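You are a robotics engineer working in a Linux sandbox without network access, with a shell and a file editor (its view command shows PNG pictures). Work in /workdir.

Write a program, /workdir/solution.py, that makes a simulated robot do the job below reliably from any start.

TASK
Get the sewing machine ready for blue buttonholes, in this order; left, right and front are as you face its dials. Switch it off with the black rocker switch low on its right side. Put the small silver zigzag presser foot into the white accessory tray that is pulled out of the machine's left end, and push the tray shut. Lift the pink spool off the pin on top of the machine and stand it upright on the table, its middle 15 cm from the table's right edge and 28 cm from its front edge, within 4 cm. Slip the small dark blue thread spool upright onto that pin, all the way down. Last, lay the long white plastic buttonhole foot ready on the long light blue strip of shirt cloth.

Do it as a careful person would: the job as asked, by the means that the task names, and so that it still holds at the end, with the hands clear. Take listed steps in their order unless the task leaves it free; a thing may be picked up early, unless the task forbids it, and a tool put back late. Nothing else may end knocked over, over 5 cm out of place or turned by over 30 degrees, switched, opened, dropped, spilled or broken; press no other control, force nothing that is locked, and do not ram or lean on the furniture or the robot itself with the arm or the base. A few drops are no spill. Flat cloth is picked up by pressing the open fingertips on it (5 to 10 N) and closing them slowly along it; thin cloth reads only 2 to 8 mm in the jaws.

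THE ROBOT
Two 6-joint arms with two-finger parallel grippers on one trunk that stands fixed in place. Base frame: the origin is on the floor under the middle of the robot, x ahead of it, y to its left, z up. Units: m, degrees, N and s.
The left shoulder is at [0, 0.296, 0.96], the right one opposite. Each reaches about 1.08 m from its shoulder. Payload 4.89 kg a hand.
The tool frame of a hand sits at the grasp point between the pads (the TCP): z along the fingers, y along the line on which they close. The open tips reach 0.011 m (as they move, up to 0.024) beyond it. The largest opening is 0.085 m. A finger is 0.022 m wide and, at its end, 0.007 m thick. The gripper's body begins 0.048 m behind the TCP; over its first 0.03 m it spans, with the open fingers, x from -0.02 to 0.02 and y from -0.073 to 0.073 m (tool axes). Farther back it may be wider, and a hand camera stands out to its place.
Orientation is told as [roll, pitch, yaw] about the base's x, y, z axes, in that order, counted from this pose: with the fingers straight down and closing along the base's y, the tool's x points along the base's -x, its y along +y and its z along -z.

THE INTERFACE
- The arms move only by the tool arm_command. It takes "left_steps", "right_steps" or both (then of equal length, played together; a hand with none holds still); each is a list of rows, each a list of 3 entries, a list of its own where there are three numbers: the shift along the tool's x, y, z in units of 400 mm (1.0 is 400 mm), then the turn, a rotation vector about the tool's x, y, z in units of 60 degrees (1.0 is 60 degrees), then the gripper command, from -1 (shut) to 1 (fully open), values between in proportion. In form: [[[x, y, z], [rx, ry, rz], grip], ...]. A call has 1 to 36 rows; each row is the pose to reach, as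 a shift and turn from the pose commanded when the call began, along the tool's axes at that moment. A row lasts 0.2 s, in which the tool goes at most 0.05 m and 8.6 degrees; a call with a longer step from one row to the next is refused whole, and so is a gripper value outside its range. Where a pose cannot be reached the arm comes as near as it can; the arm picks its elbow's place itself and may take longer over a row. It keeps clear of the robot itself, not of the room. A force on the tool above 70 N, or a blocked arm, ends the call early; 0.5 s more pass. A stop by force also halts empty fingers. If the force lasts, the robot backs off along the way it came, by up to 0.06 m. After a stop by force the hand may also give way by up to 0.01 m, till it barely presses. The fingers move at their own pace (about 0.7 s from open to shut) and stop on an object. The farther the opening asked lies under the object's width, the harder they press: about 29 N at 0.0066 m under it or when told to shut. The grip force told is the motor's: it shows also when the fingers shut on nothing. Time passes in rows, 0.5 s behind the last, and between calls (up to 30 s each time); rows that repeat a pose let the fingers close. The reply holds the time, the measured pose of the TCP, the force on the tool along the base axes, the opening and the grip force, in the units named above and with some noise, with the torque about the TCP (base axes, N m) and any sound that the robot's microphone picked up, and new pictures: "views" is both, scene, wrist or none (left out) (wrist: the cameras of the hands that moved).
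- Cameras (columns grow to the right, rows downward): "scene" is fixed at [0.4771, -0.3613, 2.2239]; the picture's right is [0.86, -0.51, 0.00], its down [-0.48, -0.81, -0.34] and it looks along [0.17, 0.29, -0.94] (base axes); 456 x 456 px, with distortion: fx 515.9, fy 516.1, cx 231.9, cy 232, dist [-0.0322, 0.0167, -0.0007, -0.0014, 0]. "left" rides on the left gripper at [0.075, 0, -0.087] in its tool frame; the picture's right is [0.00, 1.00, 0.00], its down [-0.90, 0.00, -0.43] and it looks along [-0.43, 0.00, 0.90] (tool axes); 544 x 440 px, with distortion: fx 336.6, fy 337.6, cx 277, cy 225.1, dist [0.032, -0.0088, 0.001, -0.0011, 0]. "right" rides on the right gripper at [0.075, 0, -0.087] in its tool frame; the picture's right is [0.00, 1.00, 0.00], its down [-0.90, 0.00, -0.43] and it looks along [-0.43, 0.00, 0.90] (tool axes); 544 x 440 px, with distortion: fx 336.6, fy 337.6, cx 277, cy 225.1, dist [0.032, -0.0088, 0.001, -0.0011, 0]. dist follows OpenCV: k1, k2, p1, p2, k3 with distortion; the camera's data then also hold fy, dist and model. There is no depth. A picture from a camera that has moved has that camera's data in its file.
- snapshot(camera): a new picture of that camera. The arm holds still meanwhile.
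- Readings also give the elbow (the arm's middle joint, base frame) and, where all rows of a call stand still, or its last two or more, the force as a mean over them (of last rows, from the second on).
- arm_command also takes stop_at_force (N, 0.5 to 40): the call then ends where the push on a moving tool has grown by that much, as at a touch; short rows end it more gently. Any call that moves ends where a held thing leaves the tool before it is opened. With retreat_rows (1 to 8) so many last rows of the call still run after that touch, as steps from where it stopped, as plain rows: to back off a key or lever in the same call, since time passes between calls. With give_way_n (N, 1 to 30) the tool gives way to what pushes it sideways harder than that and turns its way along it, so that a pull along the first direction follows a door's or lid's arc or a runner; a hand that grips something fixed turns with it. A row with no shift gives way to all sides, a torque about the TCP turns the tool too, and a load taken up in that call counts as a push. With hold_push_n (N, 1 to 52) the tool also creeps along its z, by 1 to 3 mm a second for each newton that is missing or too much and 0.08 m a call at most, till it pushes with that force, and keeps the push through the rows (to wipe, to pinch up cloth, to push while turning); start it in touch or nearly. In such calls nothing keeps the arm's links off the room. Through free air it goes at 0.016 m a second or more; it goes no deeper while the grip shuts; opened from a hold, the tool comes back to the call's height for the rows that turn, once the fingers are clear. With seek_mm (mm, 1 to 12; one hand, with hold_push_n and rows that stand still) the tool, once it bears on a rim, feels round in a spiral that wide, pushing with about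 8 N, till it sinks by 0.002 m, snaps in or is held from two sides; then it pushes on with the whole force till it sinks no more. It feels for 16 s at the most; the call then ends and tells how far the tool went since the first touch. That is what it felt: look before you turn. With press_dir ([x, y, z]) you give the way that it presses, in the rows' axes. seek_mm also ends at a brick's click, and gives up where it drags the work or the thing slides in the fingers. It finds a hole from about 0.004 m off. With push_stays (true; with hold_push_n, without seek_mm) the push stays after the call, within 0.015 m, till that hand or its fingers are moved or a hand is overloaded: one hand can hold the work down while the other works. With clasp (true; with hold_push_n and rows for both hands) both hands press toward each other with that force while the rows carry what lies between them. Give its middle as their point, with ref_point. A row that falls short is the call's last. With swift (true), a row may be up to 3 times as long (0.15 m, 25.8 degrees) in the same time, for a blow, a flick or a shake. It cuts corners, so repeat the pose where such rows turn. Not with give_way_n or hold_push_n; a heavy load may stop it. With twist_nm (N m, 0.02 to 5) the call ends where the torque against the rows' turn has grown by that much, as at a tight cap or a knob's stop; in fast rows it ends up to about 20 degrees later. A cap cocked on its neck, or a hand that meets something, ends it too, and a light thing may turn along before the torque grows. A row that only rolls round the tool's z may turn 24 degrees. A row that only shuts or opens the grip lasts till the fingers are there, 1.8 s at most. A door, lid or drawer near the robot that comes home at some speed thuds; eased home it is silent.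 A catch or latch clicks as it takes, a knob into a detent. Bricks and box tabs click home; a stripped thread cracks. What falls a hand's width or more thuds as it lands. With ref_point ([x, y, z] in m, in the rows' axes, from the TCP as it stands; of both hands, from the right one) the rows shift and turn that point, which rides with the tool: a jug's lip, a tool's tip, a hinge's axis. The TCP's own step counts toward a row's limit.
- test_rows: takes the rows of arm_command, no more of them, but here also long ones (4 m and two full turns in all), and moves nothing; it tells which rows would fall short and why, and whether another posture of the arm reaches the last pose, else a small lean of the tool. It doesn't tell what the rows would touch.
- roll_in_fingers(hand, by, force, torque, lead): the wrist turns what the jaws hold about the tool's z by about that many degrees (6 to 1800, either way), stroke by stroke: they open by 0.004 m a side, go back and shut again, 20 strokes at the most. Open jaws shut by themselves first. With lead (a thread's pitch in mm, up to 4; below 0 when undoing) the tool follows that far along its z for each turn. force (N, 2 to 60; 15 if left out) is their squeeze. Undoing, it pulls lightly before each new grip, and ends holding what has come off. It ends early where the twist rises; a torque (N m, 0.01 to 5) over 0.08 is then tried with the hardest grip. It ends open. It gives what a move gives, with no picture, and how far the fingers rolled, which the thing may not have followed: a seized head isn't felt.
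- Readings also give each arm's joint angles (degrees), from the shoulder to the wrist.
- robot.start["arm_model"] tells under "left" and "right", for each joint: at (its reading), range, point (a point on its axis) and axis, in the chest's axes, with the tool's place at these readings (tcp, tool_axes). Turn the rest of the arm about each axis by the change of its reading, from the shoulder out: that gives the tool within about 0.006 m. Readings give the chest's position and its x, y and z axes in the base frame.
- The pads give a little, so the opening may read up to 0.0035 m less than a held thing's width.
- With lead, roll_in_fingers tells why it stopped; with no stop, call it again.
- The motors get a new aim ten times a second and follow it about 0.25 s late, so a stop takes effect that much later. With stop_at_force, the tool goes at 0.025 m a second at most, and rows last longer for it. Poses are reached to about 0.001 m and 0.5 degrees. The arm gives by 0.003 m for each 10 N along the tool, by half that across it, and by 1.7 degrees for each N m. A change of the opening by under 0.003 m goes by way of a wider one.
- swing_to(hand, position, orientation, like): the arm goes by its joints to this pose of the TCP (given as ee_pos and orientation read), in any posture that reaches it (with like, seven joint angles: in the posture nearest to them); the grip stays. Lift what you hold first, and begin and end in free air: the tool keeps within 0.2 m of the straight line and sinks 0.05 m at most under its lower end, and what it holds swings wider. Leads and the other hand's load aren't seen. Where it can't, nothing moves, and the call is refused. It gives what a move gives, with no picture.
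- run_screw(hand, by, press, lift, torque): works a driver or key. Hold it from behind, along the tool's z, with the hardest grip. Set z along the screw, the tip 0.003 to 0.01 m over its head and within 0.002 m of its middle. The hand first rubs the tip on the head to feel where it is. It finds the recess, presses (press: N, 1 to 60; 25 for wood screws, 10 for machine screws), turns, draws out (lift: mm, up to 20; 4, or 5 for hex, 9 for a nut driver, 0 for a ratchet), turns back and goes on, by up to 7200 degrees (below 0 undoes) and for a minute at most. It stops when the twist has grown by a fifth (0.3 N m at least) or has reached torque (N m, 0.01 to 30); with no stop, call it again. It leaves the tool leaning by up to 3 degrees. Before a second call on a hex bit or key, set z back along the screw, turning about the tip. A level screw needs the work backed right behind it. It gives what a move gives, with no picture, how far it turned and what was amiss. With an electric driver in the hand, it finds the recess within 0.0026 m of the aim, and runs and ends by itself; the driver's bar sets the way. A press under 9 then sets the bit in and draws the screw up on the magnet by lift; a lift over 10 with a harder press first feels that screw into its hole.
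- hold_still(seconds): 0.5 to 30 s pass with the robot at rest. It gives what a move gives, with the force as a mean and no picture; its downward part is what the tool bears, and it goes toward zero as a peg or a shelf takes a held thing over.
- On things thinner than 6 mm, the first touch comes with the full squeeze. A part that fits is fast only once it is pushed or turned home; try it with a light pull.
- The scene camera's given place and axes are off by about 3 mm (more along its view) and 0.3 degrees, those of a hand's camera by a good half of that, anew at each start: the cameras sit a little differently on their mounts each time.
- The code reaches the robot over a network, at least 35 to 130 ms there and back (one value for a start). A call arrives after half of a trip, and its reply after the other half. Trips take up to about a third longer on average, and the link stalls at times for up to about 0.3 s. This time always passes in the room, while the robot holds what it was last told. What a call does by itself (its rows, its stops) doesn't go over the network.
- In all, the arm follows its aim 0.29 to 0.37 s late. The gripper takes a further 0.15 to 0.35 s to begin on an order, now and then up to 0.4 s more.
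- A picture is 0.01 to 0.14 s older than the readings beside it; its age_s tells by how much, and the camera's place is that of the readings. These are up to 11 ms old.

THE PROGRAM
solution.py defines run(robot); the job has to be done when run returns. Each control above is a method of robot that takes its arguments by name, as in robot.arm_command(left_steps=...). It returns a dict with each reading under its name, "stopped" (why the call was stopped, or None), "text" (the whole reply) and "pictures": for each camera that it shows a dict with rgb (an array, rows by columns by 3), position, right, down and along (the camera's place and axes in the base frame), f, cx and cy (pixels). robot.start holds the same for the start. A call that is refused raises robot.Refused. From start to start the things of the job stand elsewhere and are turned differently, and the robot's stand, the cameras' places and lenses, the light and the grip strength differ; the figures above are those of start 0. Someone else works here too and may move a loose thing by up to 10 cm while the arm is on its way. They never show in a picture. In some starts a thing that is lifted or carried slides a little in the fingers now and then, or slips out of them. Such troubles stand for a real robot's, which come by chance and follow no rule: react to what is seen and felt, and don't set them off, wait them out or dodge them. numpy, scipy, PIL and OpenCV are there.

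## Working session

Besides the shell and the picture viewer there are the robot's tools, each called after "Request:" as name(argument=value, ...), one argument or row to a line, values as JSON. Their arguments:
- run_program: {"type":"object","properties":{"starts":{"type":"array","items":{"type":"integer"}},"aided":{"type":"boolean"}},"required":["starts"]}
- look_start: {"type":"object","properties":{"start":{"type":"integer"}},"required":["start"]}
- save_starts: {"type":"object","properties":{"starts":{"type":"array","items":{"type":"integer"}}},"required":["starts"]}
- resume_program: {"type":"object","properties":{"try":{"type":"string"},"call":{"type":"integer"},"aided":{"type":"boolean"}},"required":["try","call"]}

Start 0 reads:
time_s: 0.0
left_ee_pos: [0.3678, 0.1238, 1.2631]
left_orientation: [0.0, 0.0, 0.0]
left_contact_force: [0.3, 0.5, -0.2]
left_wrist_torque: [-0.02, -0.02, 0.03]
left_opening: 0.0852
left_grip_force: 0.1
left_joint angles: [25.6, -8.9, 0.0, 80.2, 71.3, 90.0, 25.6]
left_elbow: [-0.0016, 0.4424, 1.3807]
right_ee_pos: [0.4043, -0.2479, 1.2983]
right_orientation: [0.1, 0.0, 0.0]
right_contact_force: [0.2, 1.2, 0.3]
right_wrist_torque: [0.01, -0.02, -0.04]
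right_opening: 0.0852
right_grip_force: 0.1
right_joint angles: [6.1, -12.9, 0.0, 77.8, 65.0, 89.9, 6.1]
right_elbow: [-0.0347, -0.4242, 1.3771]
chest position: [0.0, 0.0001, 0.96]
chest axes: [[1.0, -0.0002, 0.0], [0.0002, 1.0, 0.0], [0.0, 0.0, 1.0]]
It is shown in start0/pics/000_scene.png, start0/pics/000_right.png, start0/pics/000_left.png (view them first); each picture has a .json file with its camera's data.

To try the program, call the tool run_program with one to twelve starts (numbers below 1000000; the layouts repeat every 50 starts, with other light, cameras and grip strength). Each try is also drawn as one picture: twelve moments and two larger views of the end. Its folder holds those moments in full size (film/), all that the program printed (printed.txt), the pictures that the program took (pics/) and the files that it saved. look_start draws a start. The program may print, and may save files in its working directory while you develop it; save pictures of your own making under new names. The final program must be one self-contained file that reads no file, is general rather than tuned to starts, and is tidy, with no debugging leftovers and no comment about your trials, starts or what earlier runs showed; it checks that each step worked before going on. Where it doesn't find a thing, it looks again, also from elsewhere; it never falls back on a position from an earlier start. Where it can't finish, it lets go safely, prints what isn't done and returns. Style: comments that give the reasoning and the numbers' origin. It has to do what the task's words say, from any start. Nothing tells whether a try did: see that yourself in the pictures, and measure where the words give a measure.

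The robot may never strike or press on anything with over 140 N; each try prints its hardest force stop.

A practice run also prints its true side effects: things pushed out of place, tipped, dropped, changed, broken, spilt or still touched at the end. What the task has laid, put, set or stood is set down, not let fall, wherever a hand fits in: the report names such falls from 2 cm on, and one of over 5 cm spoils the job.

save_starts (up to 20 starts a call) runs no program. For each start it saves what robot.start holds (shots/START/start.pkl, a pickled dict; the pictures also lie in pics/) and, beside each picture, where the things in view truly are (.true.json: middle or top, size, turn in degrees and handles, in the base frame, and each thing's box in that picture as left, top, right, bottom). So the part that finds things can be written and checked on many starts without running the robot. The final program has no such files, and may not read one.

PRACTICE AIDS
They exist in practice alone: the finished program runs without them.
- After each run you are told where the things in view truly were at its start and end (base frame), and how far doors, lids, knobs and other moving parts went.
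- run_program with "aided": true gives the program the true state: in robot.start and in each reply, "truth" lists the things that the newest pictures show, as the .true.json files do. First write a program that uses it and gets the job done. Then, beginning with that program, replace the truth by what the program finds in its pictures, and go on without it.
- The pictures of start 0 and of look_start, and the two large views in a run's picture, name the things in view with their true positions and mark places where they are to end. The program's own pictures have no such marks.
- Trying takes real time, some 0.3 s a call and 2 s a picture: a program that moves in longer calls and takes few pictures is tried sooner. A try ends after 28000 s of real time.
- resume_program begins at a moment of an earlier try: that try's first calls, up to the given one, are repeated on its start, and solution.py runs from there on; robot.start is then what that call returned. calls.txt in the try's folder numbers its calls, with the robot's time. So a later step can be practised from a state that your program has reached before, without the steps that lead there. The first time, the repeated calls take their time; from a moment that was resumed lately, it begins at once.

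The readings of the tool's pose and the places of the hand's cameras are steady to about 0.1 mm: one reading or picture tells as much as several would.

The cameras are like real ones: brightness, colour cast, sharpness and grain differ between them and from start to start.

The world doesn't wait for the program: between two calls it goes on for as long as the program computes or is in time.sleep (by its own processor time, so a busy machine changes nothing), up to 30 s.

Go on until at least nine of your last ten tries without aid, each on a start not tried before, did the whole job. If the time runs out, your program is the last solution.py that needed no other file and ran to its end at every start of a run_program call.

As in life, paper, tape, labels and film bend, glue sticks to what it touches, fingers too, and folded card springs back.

```bash
cd /workdir; ls -laR . | head -50; cat start0/pics/*.json; nproc; free -g; python3 -c "import cv2, numpy, scipy; print(cv2.__version__, numpy.__version__, scipy.__version__)"; pip list 2>/dev/null
```

```text
.:
total 16
drwxr-xr-x  4 agent agent 4096 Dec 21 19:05 .
drwxr-xr-x 22 root  root  4096 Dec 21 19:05 ..
drwxr-xr-x  2 agent agent 4096 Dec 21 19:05 pics
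drwxr-xr-x  3 agent agent 4096 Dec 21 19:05 start0

./pics:
total 8
drwxr-xr-x 2 agent agent 4096 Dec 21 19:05 .
drwxr-xr-x 4 agent agent 4096 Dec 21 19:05 ..

./start0:
total 12
drwxr-xr-x 3 agent agent 4096 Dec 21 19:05 .
drwxr-xr-x 4 agent agent 4096 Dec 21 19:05 ..
drwxr-xr-x 2 agent agent 4096 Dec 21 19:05 pics

./start0/pics:
total 900
drwxr-xr-x 2 agent agent   4096 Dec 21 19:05 .
drwxr-xr-x 3 agent agent   4096 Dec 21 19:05 ..
-rw-r--r-- 1 agent agent    272 Jan  1  1970 000_left.json
-rw-r--r-- 1 agent agent 309313 Jan  1  1970 000_left.png
-rw-r--r-- 1 agent agent    266 Jan  1  1970 000_right.json
-rw-r--r-- 1 agent agent 281615 Jan  1  1970 000_right.png
-rw-r--r-- 1 agent agent    279 Jan  1  1970 000_scene.json
-rw-r--r-- 1 agent agent 306046 Jan  1  1970 000_scene.png
{"position": [0.2921, 0.1235, 1.3505], "right": [0.0016, 1.0, -0.0004], "down": [0.9027, -0.0013, 0.4303], "along": [0.4303, -0.0009, -0.9027], "f": 336.6, "cx": 277.0, "cy": 225.1, "fy": 337.6, "dist": [0.032, -0.0088, 0.001, -0.0011, 0], "model": "radial", "age_s": 0.1}{"position": [0.3291, -0.2482, 1.3866], "right": [0.0017, 1.0, 0.0009], "down": [0.9028, -0.0019, 0.43], "along": [0.43, 0.0, -0.9028], "f": 336.6, "cx": 277.0, "cy": 225.1, "fy": 337.6, "dist": [0.032, -0.0088, 0.001, -0.0011, 0], "model": "radial", "age_s": 0.083}{"position": [0.4771, -0.3613, 2.2239], "right": [0.8575, -0.5144, 0.0], "down": [-0.4844, -0.8075, -0.3367], "along": [0.1732, 0.2888, -0.9416], "f": 515.9, "cx": 231.9, "cy": 232.0, "fy": 516.1, "dist": [-0.0322, 0.0167, -0.0007, -0.0014, 0], "model": "radial", "age_s": 0.109}2
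               total        used        free      shared  buff/cache   available
Mem:               3           0           3           0           0           3
Swap:              0           0           0
4.12.0 2.3.5 1.16.1
```

View /workdir/start0/pics/000_scene.png

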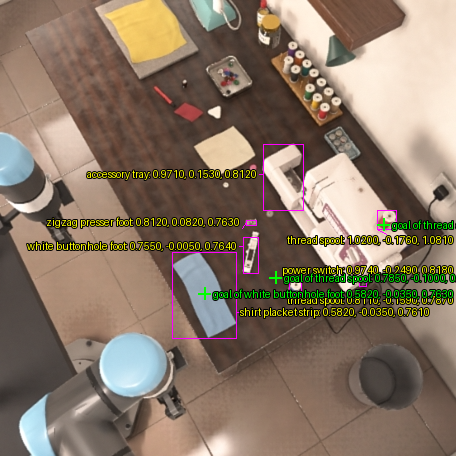

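View /workdir/start0/pics/000_right.png

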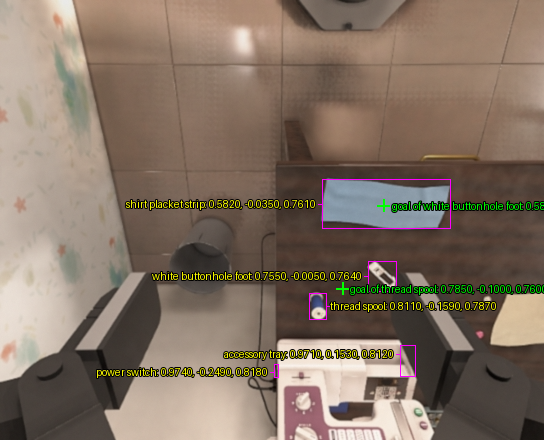

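View /workdir/start0/pics/000_left.png

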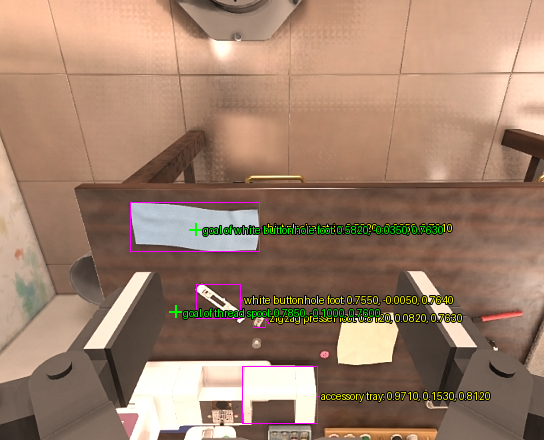

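Request:
save_starts(
  starts=[0,1,2,3,4,5,6,7,8,9,10,11,12,13,14,15,16,17,18,19],
)

```text
shots/0: start.pkl, pics/000_scene.true.json, pics/000_right.true.json, pics/000_left.true.json
shots/1: start.pkl, pics/000_scene.true.json, pics/000_right.true.json, pics/000_left.true.json
shots/2: start.pkl, pics/000_scene.true.json, pics/000_right.true.json, pics/000_left.true.json
shots/3: start.pkl, pics/000_scene.true.json, pics/000_right.true.json, pics/000_left.true.json
shots/4: start.pkl, pics/000_scene.true.json, pics/000_right.true.json, pics/000_left.true.json
shots/5: start.pkl, pics/000_scene.true.json, pics/000_right.true.json, pics/000_left.true.json
shots/6: start.pkl, pics/000_scene.true.json, pics/000_right.true.json, pics/000_left.true.json
shots/7: start.pkl, pics/000_scene.true.json, pics/000_right.true.json, pics/000_left.true.json
shots/8: start.pkl, pics/000_scene.true.json, pics/000_right.true.json, pics/000_left.true.json
shots/9: start.pkl, pics/000_scene.true.json, pics/000_right.true.json, pics/000_left.true.json
shots/10: start.pkl, pics/000_scene.true.json, pics/000_right.true.json, pics/000_left.true.json
shots/11: start.pkl, pics/000_scene.true.json, pics/000_right.true.json, pics/000_left.true.json
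shots/12: start.pkl, pics/000_scene.true.json, pics/000_right.true.json, pics/000_left.true.json
shots/13: start.pkl, pics/000_scene.true.json, pics/000_right.true.json, pics/000_left.true.json
shots/14: start.pkl, pics/000_scene.true.json, pics/000_right.true.json, pics/000_left.true.json
shots/15: start.pkl, pics/000_scene.true.json, pics/000_right.true.json, pics/000_left.true.json
shots/16: start.pkl, pics/000_scene.true.json, pics/000_right.true.json, pics/000_left.true.json
shots/17: start.pkl, pics/000_scene.true.json, pics/000_right.true.json, pics/000_left.true.json
shots/18: start.pkl, pics/000_scene.true.json, pics/000_right.true.json, pics/000_left.true.json
shots/19: start.pkl, pics/000_scene.true.json, pics/000_right.true.json, pics/000_left.true.json
```

Request:
look_start(
  start=1,
)

```text
time_s: 0.0
left_ee_pos: [0.4221, 0.2162, 1.2635]
left_orientation: [0.0, 0.0, 0.0]
left_contact_force: [-0.1, 0.6, 0.2]
left_wrist_torque: [0.03, 0.05, 0.01]
left_opening: 0.0853
left_grip_force: 0.1
left_joint angles: [10.5, -10.5, 0.0, 81.5, 71.0, 90.0, 10.5]
left_elbow: [-0.017, 0.4299, 1.3752]
right_ee_pos: [0.3773, -0.0889, 1.2957]
right_orientation: [0.0, 0.0, 0.0]
right_contact_force: [0.3, -0.1, -0.2]
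right_wrist_torque: [-0.02, -0.02, -0.02]
right_opening: 0.085
right_grip_force: 0.1
right_joint angles: [29.2, -3.0, 0.0, 70.0, 67.0, 90.0, 29.2]
right_elbow: [0.0389, -0.4276, 1.3824]
chest position: [0.0, 0.0001, 0.9601]
chest axes: [[1.0, -0.0002, 0.0], [0.0002, 1.0, 0.0], [0.0, 0.0, 1.0]]
pictures: runs/002_start1/pics/000_scene.png, runs/002_start1/pics/000_right.png, runs/002_start1/pics/000_left.png
```

Request:
save_starts(
  starts=[20,21,22,23,24,25,26,27,28,29,30,31,32,33,34,35,36,37,38,39],
)

```text
shots/20: start.pkl, pics/000_scene.true.json, pics/000_right.true.json, pics/000_left.true.json
shots/21: start.pkl, pics/000_scene.true.json, pics/000_right.true.json, pics/000_left.true.json
shots/22: start.pkl, pics/000_scene.true.json, pics/000_right.true.json, pics/000_left.true.json
shots/23: start.pkl, pics/000_scene.true.json, pics/000_right.true.json, pics/000_left.true.json
shots/24: start.pkl, pics/000_scene.true.json, pics/000_right.true.json, pics/000_left.true.json
shots/25: start.pkl, pics/000_scene.true.json, pics/000_right.true.json, pics/000_left.true.json
shots/26: start.pkl, pics/000_scene.true.json, pics/000_right.true.json, pics/000_left.true.json
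shots/27: start.pkl, pics/000_scene.true.json, pics/000_right.true.json, pics/000_left.true.json
shots/28: start.pkl, pics/000_scene.true.json, pics/000_right.true.json, pics/000_left.true.json
shots/29: start.pkl, pics/000_scene.true.json, pics/000_right.true.json, pics/000_left.true.json
shots/30: start.pkl, pics/000_scene.true.json, pics/000_right.true.json, pics/000_left.true.json
shots/31: start.pkl, pics/000_scene.true.json, pics/000_right.true.json, pics/000_left.true.json
shots/32: start.pkl, pics/000_scene.true.json, pics/000_right.true.json, pics/000_left.true.json
shots/33: start.pkl, pics/000_scene.true.json, pics/000_right.true.json, pics/000_left.true.json
shots/34: start.pkl, pics/000_scene.true.json, pics/000_right.true.json, pics/000_left.true.json
shots/35: start.pkl, pics/000_scene.true.json, pics/000_right.true.json, pics/000_left.true.json
shots/36: start.pkl, pics/000_scene.true.json, pics/000_right.true.json, pics/000_left.true.json
shots/37: start.pkl, pics/000_scene.true.json, pics/000_right.true.json, pics/000_left.true.json
shots/38: start.pkl, pics/000_scene.true.json, pics/000_right.true.json, pics/000_left.true.json
shots/39: start.pkl, pics/000_scene.true.json, pics/000_right.true.json, pics/000_left.true.json
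```

```bash
cd /workdir; ls -R shots/0; cat shots/0/pics/000_scene.true.json; echo; cat shots/0/pics/000_right.true.json; python3 -c "
import pickle
d=pickle.load(open('shots/0/start.pkl','rb'))
for k,v in d.items():
    if k=='pictures':
        for c,p in v.items(): print(c,{a:(b if a!='rgb' else b.shape) for a,b in p.items()})
    else: print(k,repr(v))
"
```

```text
shots/0:
pics
start.pkl

shots/0/pics:
000_left.json
000_left.png
000_left.true.json
000_right.json
000_right.png
000_right.true.json
000_scene.json
000_scene.png
000_scene.true.json
{"time_s": 0.0, "things": [{"name": "power switch", "centre": [0.974, -0.249, 0.818], "handles": [[0.974, -0.253, 0.819]], "moves": "turns", "axis": [-1.0, 0.0, 0.0], "pivot": [0.974, -0.247, 0.818], "now": 12.0, "shut_open": [-12.0, 12.0], "box": [359, 279, 366, 286]}, {"name": "zigzag presser foot", "centre": [0.812, 0.082, 0.763], "size": [0.016, 0.031, 0.006], "yaw": 63.0, "tilt": 0, "foot_top_z": [0.76, 0.766], "box": [246, 220, 256, 225]}, {"name": "accessory tray", "centre": [0.971, 0.153, 0.812], "handles": [[0.987, 0.209, 0.827]], "moves": "slides", "axis": [0.0, 1.0, 0.0], "now": 0.1, "shut_open": [0.0, 0.1], "box": [263, 144, 303, 210]}, {"name": "thread spool", "centre": [1.02, -0.176, 1.081], "size": [0.029, 0.029, 0.054], "yaw": -59.0, "tilt": 0, "foot_top_z": [1.054, 1.108], "box": [377, 210, 396, 229]}, {"name": "table right end", "top": [0.835, -0.06, 0.76], "size": [0.34, 0.16], "yaw": -90.0}, {"name": "thread spool", "centre": [0.811, -0.159, 0.787], "size": [0.029, 0.029, 0.054], "yaw": 156.0, "tilt": 0, "foot_top_z": [0.76, 0.814], "box": [289, 280, 301, 294]}, {"name": "spool pin", "top": [1.02, -0.176, 1.054], "size": [0.034, 0.034], "yaw": -90.0}, {"name": "white buttonhole foot", "centre": [0.755, -0.005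, 0.764], "size": [0.024, 0.107, 0.009], "yaw": -44.0, "tilt": 0, "foot_top_z": [0.76, 0.769], "box": [243, 237, 258, 273]}, {"name": "shirt placket strip", "centre": [0.582, -0.035, 0.761], "corners": [[0.631, 0.08, 0.762], [0.542, 0.085, 0.763], [0.527, -0.152, 0.76], [0.617, -0.158, 0.76]], "top_z": 0.763, "box": [172, 252, 236, 338]}]}
{"time_s": 0.0, "things": [{"name": "power switch", "centre": [0.974, -0.249, 0.818], "handles": [[0.974, -0.253, 0.819]], "moves": "turns", "axis": [-1.0, 0.0, 0.0], "pivot": [0.974, -0.247, 0.818], "now": 12.0, "shut_open": [-12.0, 12.0], "box": [274, 364, 278, 377]}, {"name": "zigzag presser foot", "centre": [0.812, 0.082, 0.763], "size": [0.016, 0.031, 0.006], "yaw": 63.0, "tilt": 0, "foot_top_z": [0.76, 0.766]}, {"name": "accessory tray", "centre": [0.971, 0.153, 0.812], "handles": [[0.987, 0.209, 0.827]], "moves": "slides", "axis": [0.0, 1.0, 0.0], "now": 0.1, "shut_open": [0.0, 0.1], "box": [400, 345, 415, 376]}, {"name": "thread spool", "centre": [1.02, -0.176, 1.081], "size": [0.029, 0.029, 0.054], "yaw": -59.0, "tilt": 0, "foot_top_z": [1.054, 1.108]}, {"name": "table right end", "top": [0.835, -0.06, 0.76], "size": [0.34, 0.16], "yaw": -90.0}, {"name": "thread spool", "centre": [0.811, -0.159, 0.787], "size": [0.029, 0.029, 0.054], "yaw": 156.0, "tilt": 0, "foot_top_z": [0.76, 0.814], "box": [309, 293, 326, 319]}, {"name": "spool pin", "top": [1.02, -0.176, 1.054], "size": [0.034, 0.034], "yaw": -90.0}, {"name": "white buttonhole foot", "centre": [0.755, -0.005, 0.764], "size": [0.024, 0.107, 0.009], "yaw": -44.0, "tilt": 0, "foot_top_z": [0.76, 0.769], "box": [368, 261, 396, 291]}, {"name": "shirt placket strip", "centre": [0.582, -0.035, 0.761], "corners": [[0.631, 0.08, 0.762], [0.542, 0.085, 0.763], [0.527, -0.152, 0.76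], [0.617, -0.158, 0.76]], "top_z": 0.763, "box": [322, 179, 450, 228]}]}stopped None
text 'time_s: 0.0\nleft_ee_pos: [0.3678, 0.1238, 1.2631]\nleft_orientation: [0.0, 0.0, 0.0]\nleft_contact_force: [0.3, 0.5, -0.2]\nleft_wrist_torque: [-0.02, -0.02, 0.03]\nleft_opening: 0.0852\nleft_grip_force: 0.1\nleft_joint angles: [25.6, -8.9, 0.0, 80.2, 71.3, 90.0, 25.6]\nleft_elbow: [-0.0016, 0.4424, 1.3807]\nright_ee_pos: [0.4043, -0.2479, 1.2983]\nright_orientation: [0.1, 0.0, 0.0]\nright_contact_force: [0.2, 1.2, 0.3]\nright_wrist_torque: [0.01, -0.02, -0.04]\nright_opening: 0.0852\nright_grip_force: 0.1\nright_joint angles: [6.1, -12.9, 0.0, 77.8, 65.0, 89.9, 6.1]\nright_elbow: [-0.0347, -0.4242, 1.3771]\nchest position: [0.0, 0.0001, 0.96]\nchest axes: [[1.0, -0.0002, 0.0], [0.0002, 1.0, 0.0], [0.0, 0.0, 1.0]]'
time_s 0.0
left_ee_pos [0.3678, 0.1238, 1.2631]
left_orientation [0.0, 0.0, 0.0]
left_contact_force [0.3, 0.5, -0.2]
left_wrist_torque [-0.02, -0.02, 0.03]
left_opening 0.0852
left_grip_force 0.1
left_joint angles [25.6, -8.9, 0.0, 80.2, 71.3, 90.0, 25.6]
left_elbow [-0.0016, 0.4424, 1.3807]
right_ee_pos [0.4043, -0.2479, 1.2983]
right_orientation [0.1, 0.0, 0.0]
right_contact_force [0.2, 1.2, 0.3]
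right_wrist_torque [0.01, -0.02, -0.04]
right_opening 0.0852
right_grip_force 0.1
right_joint angles [6.1, -12.9, 0.0, 77.8, 65.0, 89.9, 6.1]
right_elbow [-0.0347, -0.4242, 1.3771]
chest position [0.0, 0.0001, 0.96]
chest axes [[1.0, -0.0002, 0.0], [0.0002, 1.0, 0.0], [0.0, 0.0, 1.0]]
scene {'position': array([ 0.4771, -0.3613,  2.2239]), 'right': array([ 0.8575, -0.5144,  0.    ]), 'down': array([-0.4844, -0.8075, -0.3367]), 'along': array([ 0.1732,  0.2888, -0.9416]), 'f': 515.9, 'cx': 231.9, 'cy': 232.0, 'fy': 516.1, 'dist': array([-0.0322,  0.0167, -0.0007, -0.0014,  0.    ]), 'model': 'radial', 'age_s': 0.109, 'rgb': (456, 456, 3)}
right {'position': array([ 0.3291, -0.2482,  1.3866]), 'right': array([1.7e-03, 1.0e+00, 9.0e-04]), 'down': array([ 0.9028, -0.0019,  0.43  ]), 'along': array([ 0.43  ,  0.    , -0.9028]), 'f': 336.6, 'cx': 277.0, 'cy': 225.1, 'fy': 337.6, 'dist': array([ 0.032 , -0.0088,  0.001 , -0.0011,  0.    ]), 'model': 'radial', 'age_s': 0.083, 'rgb': (440, 544, 3)}
left {'position': array([0.2921, 0.1235, 1.3505]), 'right': array([ 1.6e-03,  1.0e+00, -4.0e-04]), 'down': array([ 0.9027, -0.0013,  0.4303]), 'along': array([ 4.303e-01, -9.000e-04, -9.027e-01]), 'f': 336.6, 'cx': 277.0, 'cy': 225.1, 'fy': 337.6, 'dist': array([ 0.032 , -0.0088,  0.001 , -0.0011,  0.    ]), 'model': 'radial', 'age_s': 0.1, 'rgb': (440, 544, 3)}
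arm_model {'left': {'at': [25.62, -8.9, 0.0, 80.23, 71.33, 90.0, 25.61], 'range': [[-170.0, 170.0], [-95.0, 112.0], [0.0, 0.0], [2.0, 164.0], [-66.0, 273.0], [-170.0, 170.0], [-175.0, 175.0]], 'point': [[0.06, 0.42, 0.0], [0.0003, 0.2956, 0.0], [0.0003, 0.2956, 0.0], [-0.0023, 0.4421, 0.4199], [0.3325, 0.2816, 0.5454], [0.2776, 0.167, 0.5454], [0.3678, 0.1238, 0.4454]], 'axis': [[0.0, 0.0, -1.0], [0.4324, 0.9017, 0.0], [0.0, 0.0, 0.0], [0.4324, 0.9017, 0.0], [-0.4324, -0.9017, 0.0], [0.9017, -0.4324, 0.0], [0.0, 0.0001, 1.0]], 'slides': [False, False, False, False, False, False, False], 'tcp': [0.3678, 0.1238, 0.3033], 'tool_axes': [[-1.0, 0.0002, 0.0], [0.0002, 1.0, -0.0001], [0.0, -0.0001, -1.0]]}, 'right': {'at': [6.11, -12.85, 0.0, 77.81, 64.96, 89.92, 6.12], 'range': [[-170.0, 170.0], [-95.0, 112.0], [0.0, 0.0], [2.0, 164.0], [-66.0, 273.0], [-170.0, 170.0], [-175.0, 175.0]], 'point': [[0.06, -0.42, 0.0], [0.0453, -0.2828, 0.0], [0.0453, -0.2828, 0.0], [-0.0348, -0.4231, 0.4143], [0.3184, -0.3853, 0.5803], [0.3049, -0.259, 0.5803], [0.4043, -0.2483, 0.4803]], 'axis': [[0.0, 0.0, 1.0], [-0.1064, 0.9943, 0.0], [0.0, 0.0, 0.0], [-0.1064, 0.9943, 0.0], [0.1064, -0.9943, 0.0], [-0.9943, -0.1064, -0.0001], [-0.0001, 0.0014, -1.0]], 'slides': [False, False, False, False, False, False, False], 'tcp': [0.4043, -0.2481, 0.3382], 'tool_axes': [[-1.0, 0.0002, 0.0001], [0.0002, 1.0, 0.0014], [-0.0001, 0.0014, -1.0]]}}
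```

View /workdir/runs/002_start1/pics/000_scene.png

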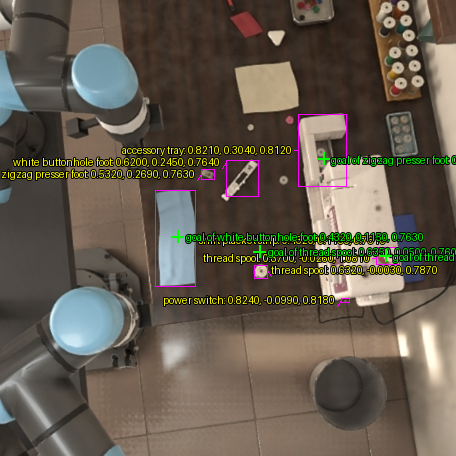

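Request:
save_starts(
  starts=[40,41,42,43,44,45,46,47,48,49,50,51,52,53,54,55,56,57,58,59],
)

```text
shots/40: start.pkl, pics/000_scene.true.json, pics/000_right.true.json, pics/000_left.true.json
shots/41: start.pkl, pics/000_scene.true.json, pics/000_right.true.json, pics/000_left.true.json
shots/42: start.pkl, pics/000_scene.true.json, pics/000_right.true.json, pics/000_left.true.json
shots/43: start.pkl, pics/000_scene.true.json, pics/000_right.true.json, pics/000_left.true.json
shots/44: start.pkl, pics/000_scene.true.json, pics/000_right.true.json, pics/000_left.true.json
shots/45: start.pkl, pics/000_scene.true.json, pics/000_right.true.json, pics/000_left.true.json
shots/46: start.pkl, pics/000_scene.true.json, pics/000_right.true.json, pics/000_left.true.json
shots/47: start.pkl, pics/000_scene.true.json, pics/000_right.true.json, pics/000_left.true.json
shots/48: start.pkl, pics/000_scene.true.json, pics/000_right.true.json, pics/000_left.true.json
shots/49: start.pkl, pics/000_scene.true.json, pics/000_right.true.json, pics/000_left.true.json
shots/50: start.pkl, pics/000_scene.true.json, pics/000_right.true.json, pics/000_left.true.json
shots/51: start.pkl, pics/000_scene.true.json, pics/000_right.true.json, pics/000_left.true.json
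shots/52: start.pkl, pics/000_scene.true.json, pics/000_right.true.json, pics/000_left.true.json
shots/53: start.pkl, pics/000_scene.true.json, pics/000_right.true.json, pics/000_left.true.json
shots/54: start.pkl, pics/000_scene.true.json, pics/000_right.true.json, pics/000_left.true.json
shots/55: start.pkl, pics/000_scene.true.json, pics/000_right.true.json, pics/000_left.true.json
shots/56: start.pkl, pics/000_scene.true.json, pics/000_right.true.json, pics/000_left.true.json
shots/57: start.pkl, pics/000_scene.true.json, pics/000_right.true.json, pics/000_left.true.json
shots/58: start.pkl, pics/000_scene.true.json, pics/000_right.true.json, pics/000_left.true.json
shots/59: start.pkl, pics/000_scene.true.json, pics/000_right.true.json, pics/000_left.true.json
```

```bash
cd /workdir; cat > tab.py <<'E'
import json,pickle,numpy as np
for s in range(60):
    T={}
    for c in ['scene','left','right']:
        for t in json.load(open(f'shots/{s}/pics/000_{c}.true.json'))['things']:
            n=t['name']
            if n=='thread spool': n='pink' if t['centre'][2]>0.95 else 'blue'
            T.setdefault(n,t)
    d=pickle.load(open(f'shots/{s}/start.pkl','rb'))
    def g(n,k='centre'):
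        return np.array(T[n][k]) if n in T else np.full(3,np.nan)
    p=g('spool pin','top')
    f=lambda v:'(%6.3f %6.3f)'%(v[0],v[1])
    print(s,'pin',p,T['spool pin']['yaw'],'tab',f(g('table right end','top')-p),'sw',f(g('power switch')-p),T['power switch']['now'] if 'power switch' in T else None,'tray',f(g('accessory tray')-p),T['accessory tray']['now'],'zz',f(g('zigzag presser foot')-p),T['zigzag presser foot']['yaw'],'bh',f(g('white buttonhole foot')-p),T['white buttonhole foot']['yaw'],'blue',f(g('blue')-p),T['blue']['tilt'],'strip',f(g('shirt placket strip')-p), set(T)-{'pink','blue','spool pin','table right end','power switch','accessory tray','zigzag presser foot','white buttonhole foot','shirt placket strip'})
for s in range(60):
    d=pickle.load(open(f'shots/{s}/start.pkl','rb'))
    c=d['pictures']['scene']
    print(s,d['left_ee_pos'],d['right_ee_pos'],d['chest position'],c['position'],c['along'],c['f'],c['rgb'].shape,d['pictures']['left']['f'],d['pictures']['left']['rgb'].shape)
E
python3 tab.py
```

```text
0 pin [ 1.02  -0.176  1.054] -90.0 tab (-0.185  0.116) sw (-0.046 -0.073) 12.0 tray (-0.049  0.329) 0.1 zz (-0.208  0.258) 63.0 bh (-0.265  0.171) -44.0 blue (-0.209  0.017) 0 strip (-0.438  0.141) set()Traceback (most recent call last):
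  File "/workdir/tab.py", line 14, in <module>
    print(s,'pin',p,T['spool pin']['yaw'],'tab',f(g('table right end','top')-p),'sw',f(g('power switch')-p),T['power switch']['now'] if 'power switch' in T else None,'tray',f(g('accessory tray')-p),T['accessory tray']['now'],'zz',f(g('zigzag presser foot')-p),T['zigzag presser foot']['yaw'],'bh',f(g('white buttonhole foot')-p),T['white buttonhole foot']['yaw'],'blue',f(g('blue')-p),T['blue']['tilt'],'strip',f(g('shirt placket strip')-p), set(T)-{'pink','blue','spool pin','table right end','power switch','accessory tray','zigzag presser foot','white buttonhole foot','shirt placket strip'})
                                                                                                                                                                               ~^^^^^^^^^^^^^^^^^^
  File "/workdir/tab.py", line 11, in g
    return np.array(T[n][k]) if n in T else np.full(3,np.nan)
                    ~~~~^^^
KeyError: 'centre'
```

```bash
cd /workdir; cat shots/1/pics/000_scene.true.json; echo; sed -i "s/return np.array(T\[n\]\[k\]) if n in T else/return np.array(T[n].get(k,T[n].get('top'))) if n in T else/" tab.py; python3 tab.py
```

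```text
{"time_s": 0.0, "things": [{"name": "power switch", "centre": [0.824, -0.099, 0.818], "handles": [[0.824, -0.103, 0.819]], "moves": "turns", "axis": [-1.0, 0.0, 0.0], "pivot": [0.824, -0.097, 0.818], "now": 12.0, "shut_open": [-12.0, 12.0], "box": [341, 298, 349, 302]}, {"name": "zigzag presser foot", "centre": [0.532, 0.269, 0.763], "size": [0.016, 0.031, 0.006], "yaw": 59.0, "tilt": 0, "foot_top_z": [0.76, 0.766], "box": [201, 169, 214, 179]}, {"name": "accessory tray", "top": [0.829, 0.262, 0.782], "size": [0.094, 0.042], "yaw": -90.0}, {"name": "accessory tray", "centre": [0.821, 0.304, 0.812], "handles": [[0.837, 0.359, 0.827]], "moves": "slides", "axis": [0.0, 1.0, 0.0], "now": 0.1, "shut_open": [0.0, 0.1], "box": [298, 114, 346, 186]}, {"name": "thread spool", "centre": [0.87, -0.026, 1.081], "size": [0.029, 0.029, 0.054], "yaw": -59.0, "tilt": 0, "foot_top_z": [1.054, 1.108], "box": [376, 247, 399, 264]}, {"name": "table right end", "top": [0.685, 0.09, 0.76], "size": [0.34, 0.16], "yaw": -90.0}, {"name": "thread spool", "centre": [0.632, -0.003, 0.787], "size": [0.029, 0.029, 0.054], "yaw": -144.0, "tilt": 0, "foot_top_z": [0.76, 0.814], "box": [254, 265, 267, 278]}, {"name": "spool pin", "top": [0.87, -0.026, 1.054], "size": [0.034, 0.034], "yaw": -90.0}, {"name": "white buttonhole foot", "centre": [0.62, 0.245, 0.764], "size": [0.024, 0.107, 0.009], "yaw": 133.0, "tilt": 0, "foot_top_z": [0.76, 0.769], "box": [226, 160, 258, 196]}, {"name": "shirt placket strip", "centre": [0.432, 0.115, 0.761], "corners": [[0.481, 0.23, 0.762], [0.392, 0.235, 0.763], [0.377, -0.002, 0.76], [0.467, -0.008, 0.76]], "top_z": 0.763, "box": [155, 190, 195, 286]}]}
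0 pin [ 1.02  -0.176  1.054] -90.0 tab (-0.185  0.116) sw (-0.046 -0.073) 12.0 tray (-0.049  0.329) 0.1 zz (-0.208  0.258) 63.0 bh (-0.265  0.171) -44.0 blue (-0.209  0.017) 0 strip (-0.438  0.141) set()Traceback (most recent call last):
  File "/workdir/tab.py", line 14, in <module>
    print(s,'pin',p,T['spool pin']['yaw'],'tab',f(g('table right end','top')-p),'sw',f(g('power switch')-p),T['power switch']['now'] if 'power switch' in T else None,'tray',f(g('accessory tray')-p),T['accessory tray']['now'],'zz',f(g('zigzag presser foot')-p),T['zigzag presser foot']['yaw'],'bh',f(g('white buttonhole foot')-p),T['white buttonhole foot']['yaw'],'blue',f(g('blue')-p),T['blue']['tilt'],'strip',f(g('shirt placket strip')-p), set(T)-{'pink','blue','spool pin','table right end','power switch','accessory tray','zigzag presser foot','white buttonhole foot','shirt placket strip'})
                                                                                                                                                                                                      ~~~~~~~~~~~~~~~~~~~^^^^^^^
KeyError: 'now'
```

```bash
cd /workdir; cat > truth.py <<'E'
import json,pickle,numpy as np
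def parse(things):
    T={}
    for t in things:
        n=t['name']
        if n=='thread spool': n='pink' if t['centre'][2]>0.95 else 'blue'
        if n=='accessory tray' and 'top' in t: n='trayfloor'
        T.setdefault(n,t)
    return T
def truth(s):
    th=[]
    for c in ['scene','left','right']:
        th+=json.load(open(f'/workdir/shots/{s}/pics/000_{c}.true.json'))['things']
    return parse(th)
def start(s): return pickle.load(open(f'/workdir/shots/{s}/start.pkl','rb'))
E
cat > tab.py <<'E'
from truth import *
for s in range(60):
    T=truth(s)
    def g(n):
        return np.array(T[n].get('centre',T[n].get('top'))) if n in T else np.full(3,np.nan)
    p=g('spool pin')
    f=lambda v:'(%6.3f %6.3f)'%(v[0],v[1])
    print(s,'pin',p,T['spool pin']['yaw'],'tab',f(g('table right end')-p),'sw',f(g('power switch')-p),T['power switch']['now'] if 'power switch' in T else None,'tray',f(g('accessory tray')-p),T['accessory tray']['now'],'zz',f(g('zigzag presser foot')-p),T['zigzag presser foot']['yaw'],'bh',f(g('white buttonhole foot')-p),T['white buttonhole foot']['yaw'],'blue',f(g('blue')-p),'strip',f(g('shirt placket strip')-p), set(T)-{'pink','trayfloor','blue','spool pin','table right end','power switch','accessory tray','zigzag presser foot','white buttonhole foot','shirt placket strip'} or '')
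for s in range(0,60,2):
    d=start(s)
    c=d['pictures']['scene']
    print(s,d['left_ee_pos'],d['right_ee_pos'],d['chest position'],c['position'],c['along'],c['f'],c['rgb'].shape,d['pictures']['left']['f'],d['pictures']['left']['rgb'].shape)
E
python3 tab.py
```

```text
0 pin [ 1.02  -0.176  1.054] -90.0 tab (-0.185  0.116) sw (-0.046 -0.073) 12.0 tray (-0.049  0.329) 0.1 zz (-0.208  0.258) 63.0 bh (-0.265  0.171) -44.0 blue (-0.209  0.017) strip (-0.438  0.141) 
1 pin [ 0.87  -0.026  1.054] -90.0 tab (-0.185  0.116) sw (-0.046 -0.073) 12.0 tray (-0.049  0.330) 0.1 zz (-0.338  0.295) 59.0 bh (-0.250  0.271) 133.0 blue (-0.238  0.023) strip (-0.438  0.141) 
2 pin [0.82  0.024 1.054] -90.0 tab (-0.185  0.116) sw (-0.046 -0.073) 12.0 tray (-0.049  0.330) 0.1 zz (-0.325  0.245) 3.0 bh (-0.199  0.197) 106.0 blue (-0.315  0.020) strip (-0.438  0.141) {'stitch dial', 'thread tension dial', 'start and stop key', 'reverse key', 'bobbin winder', 'winder spindle'}Traceback (most recent call last):
  File "/workdir/tab.py", line 8, in <module>
    print(s,'pin',p,T['spool pin']['yaw'],'tab',f(g('table right end')-p),'sw',f(g('power switch')-p),T['power switch']['now'] if 'power switch' in T else None,'tray',f(g('accessory tray')-p),T['accessory tray']['now'],'zz',f(g('zigzag presser foot')-p),T['zigzag presser foot']['yaw'],'bh',f(g('white buttonhole foot')-p),T['white buttonhole foot']['yaw'],'blue',f(g('blue')-p),'strip',f(g('shirt placket strip')-p), set(T)-{'pink','trayfloor','blue','spool pin','table right end','power switch','accessory tray','zigzag presser foot','white buttonhole foot','shirt placket strip'} or '')
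                    ~^^^^^^^^^^^^^
KeyError: 'spool pin'
```

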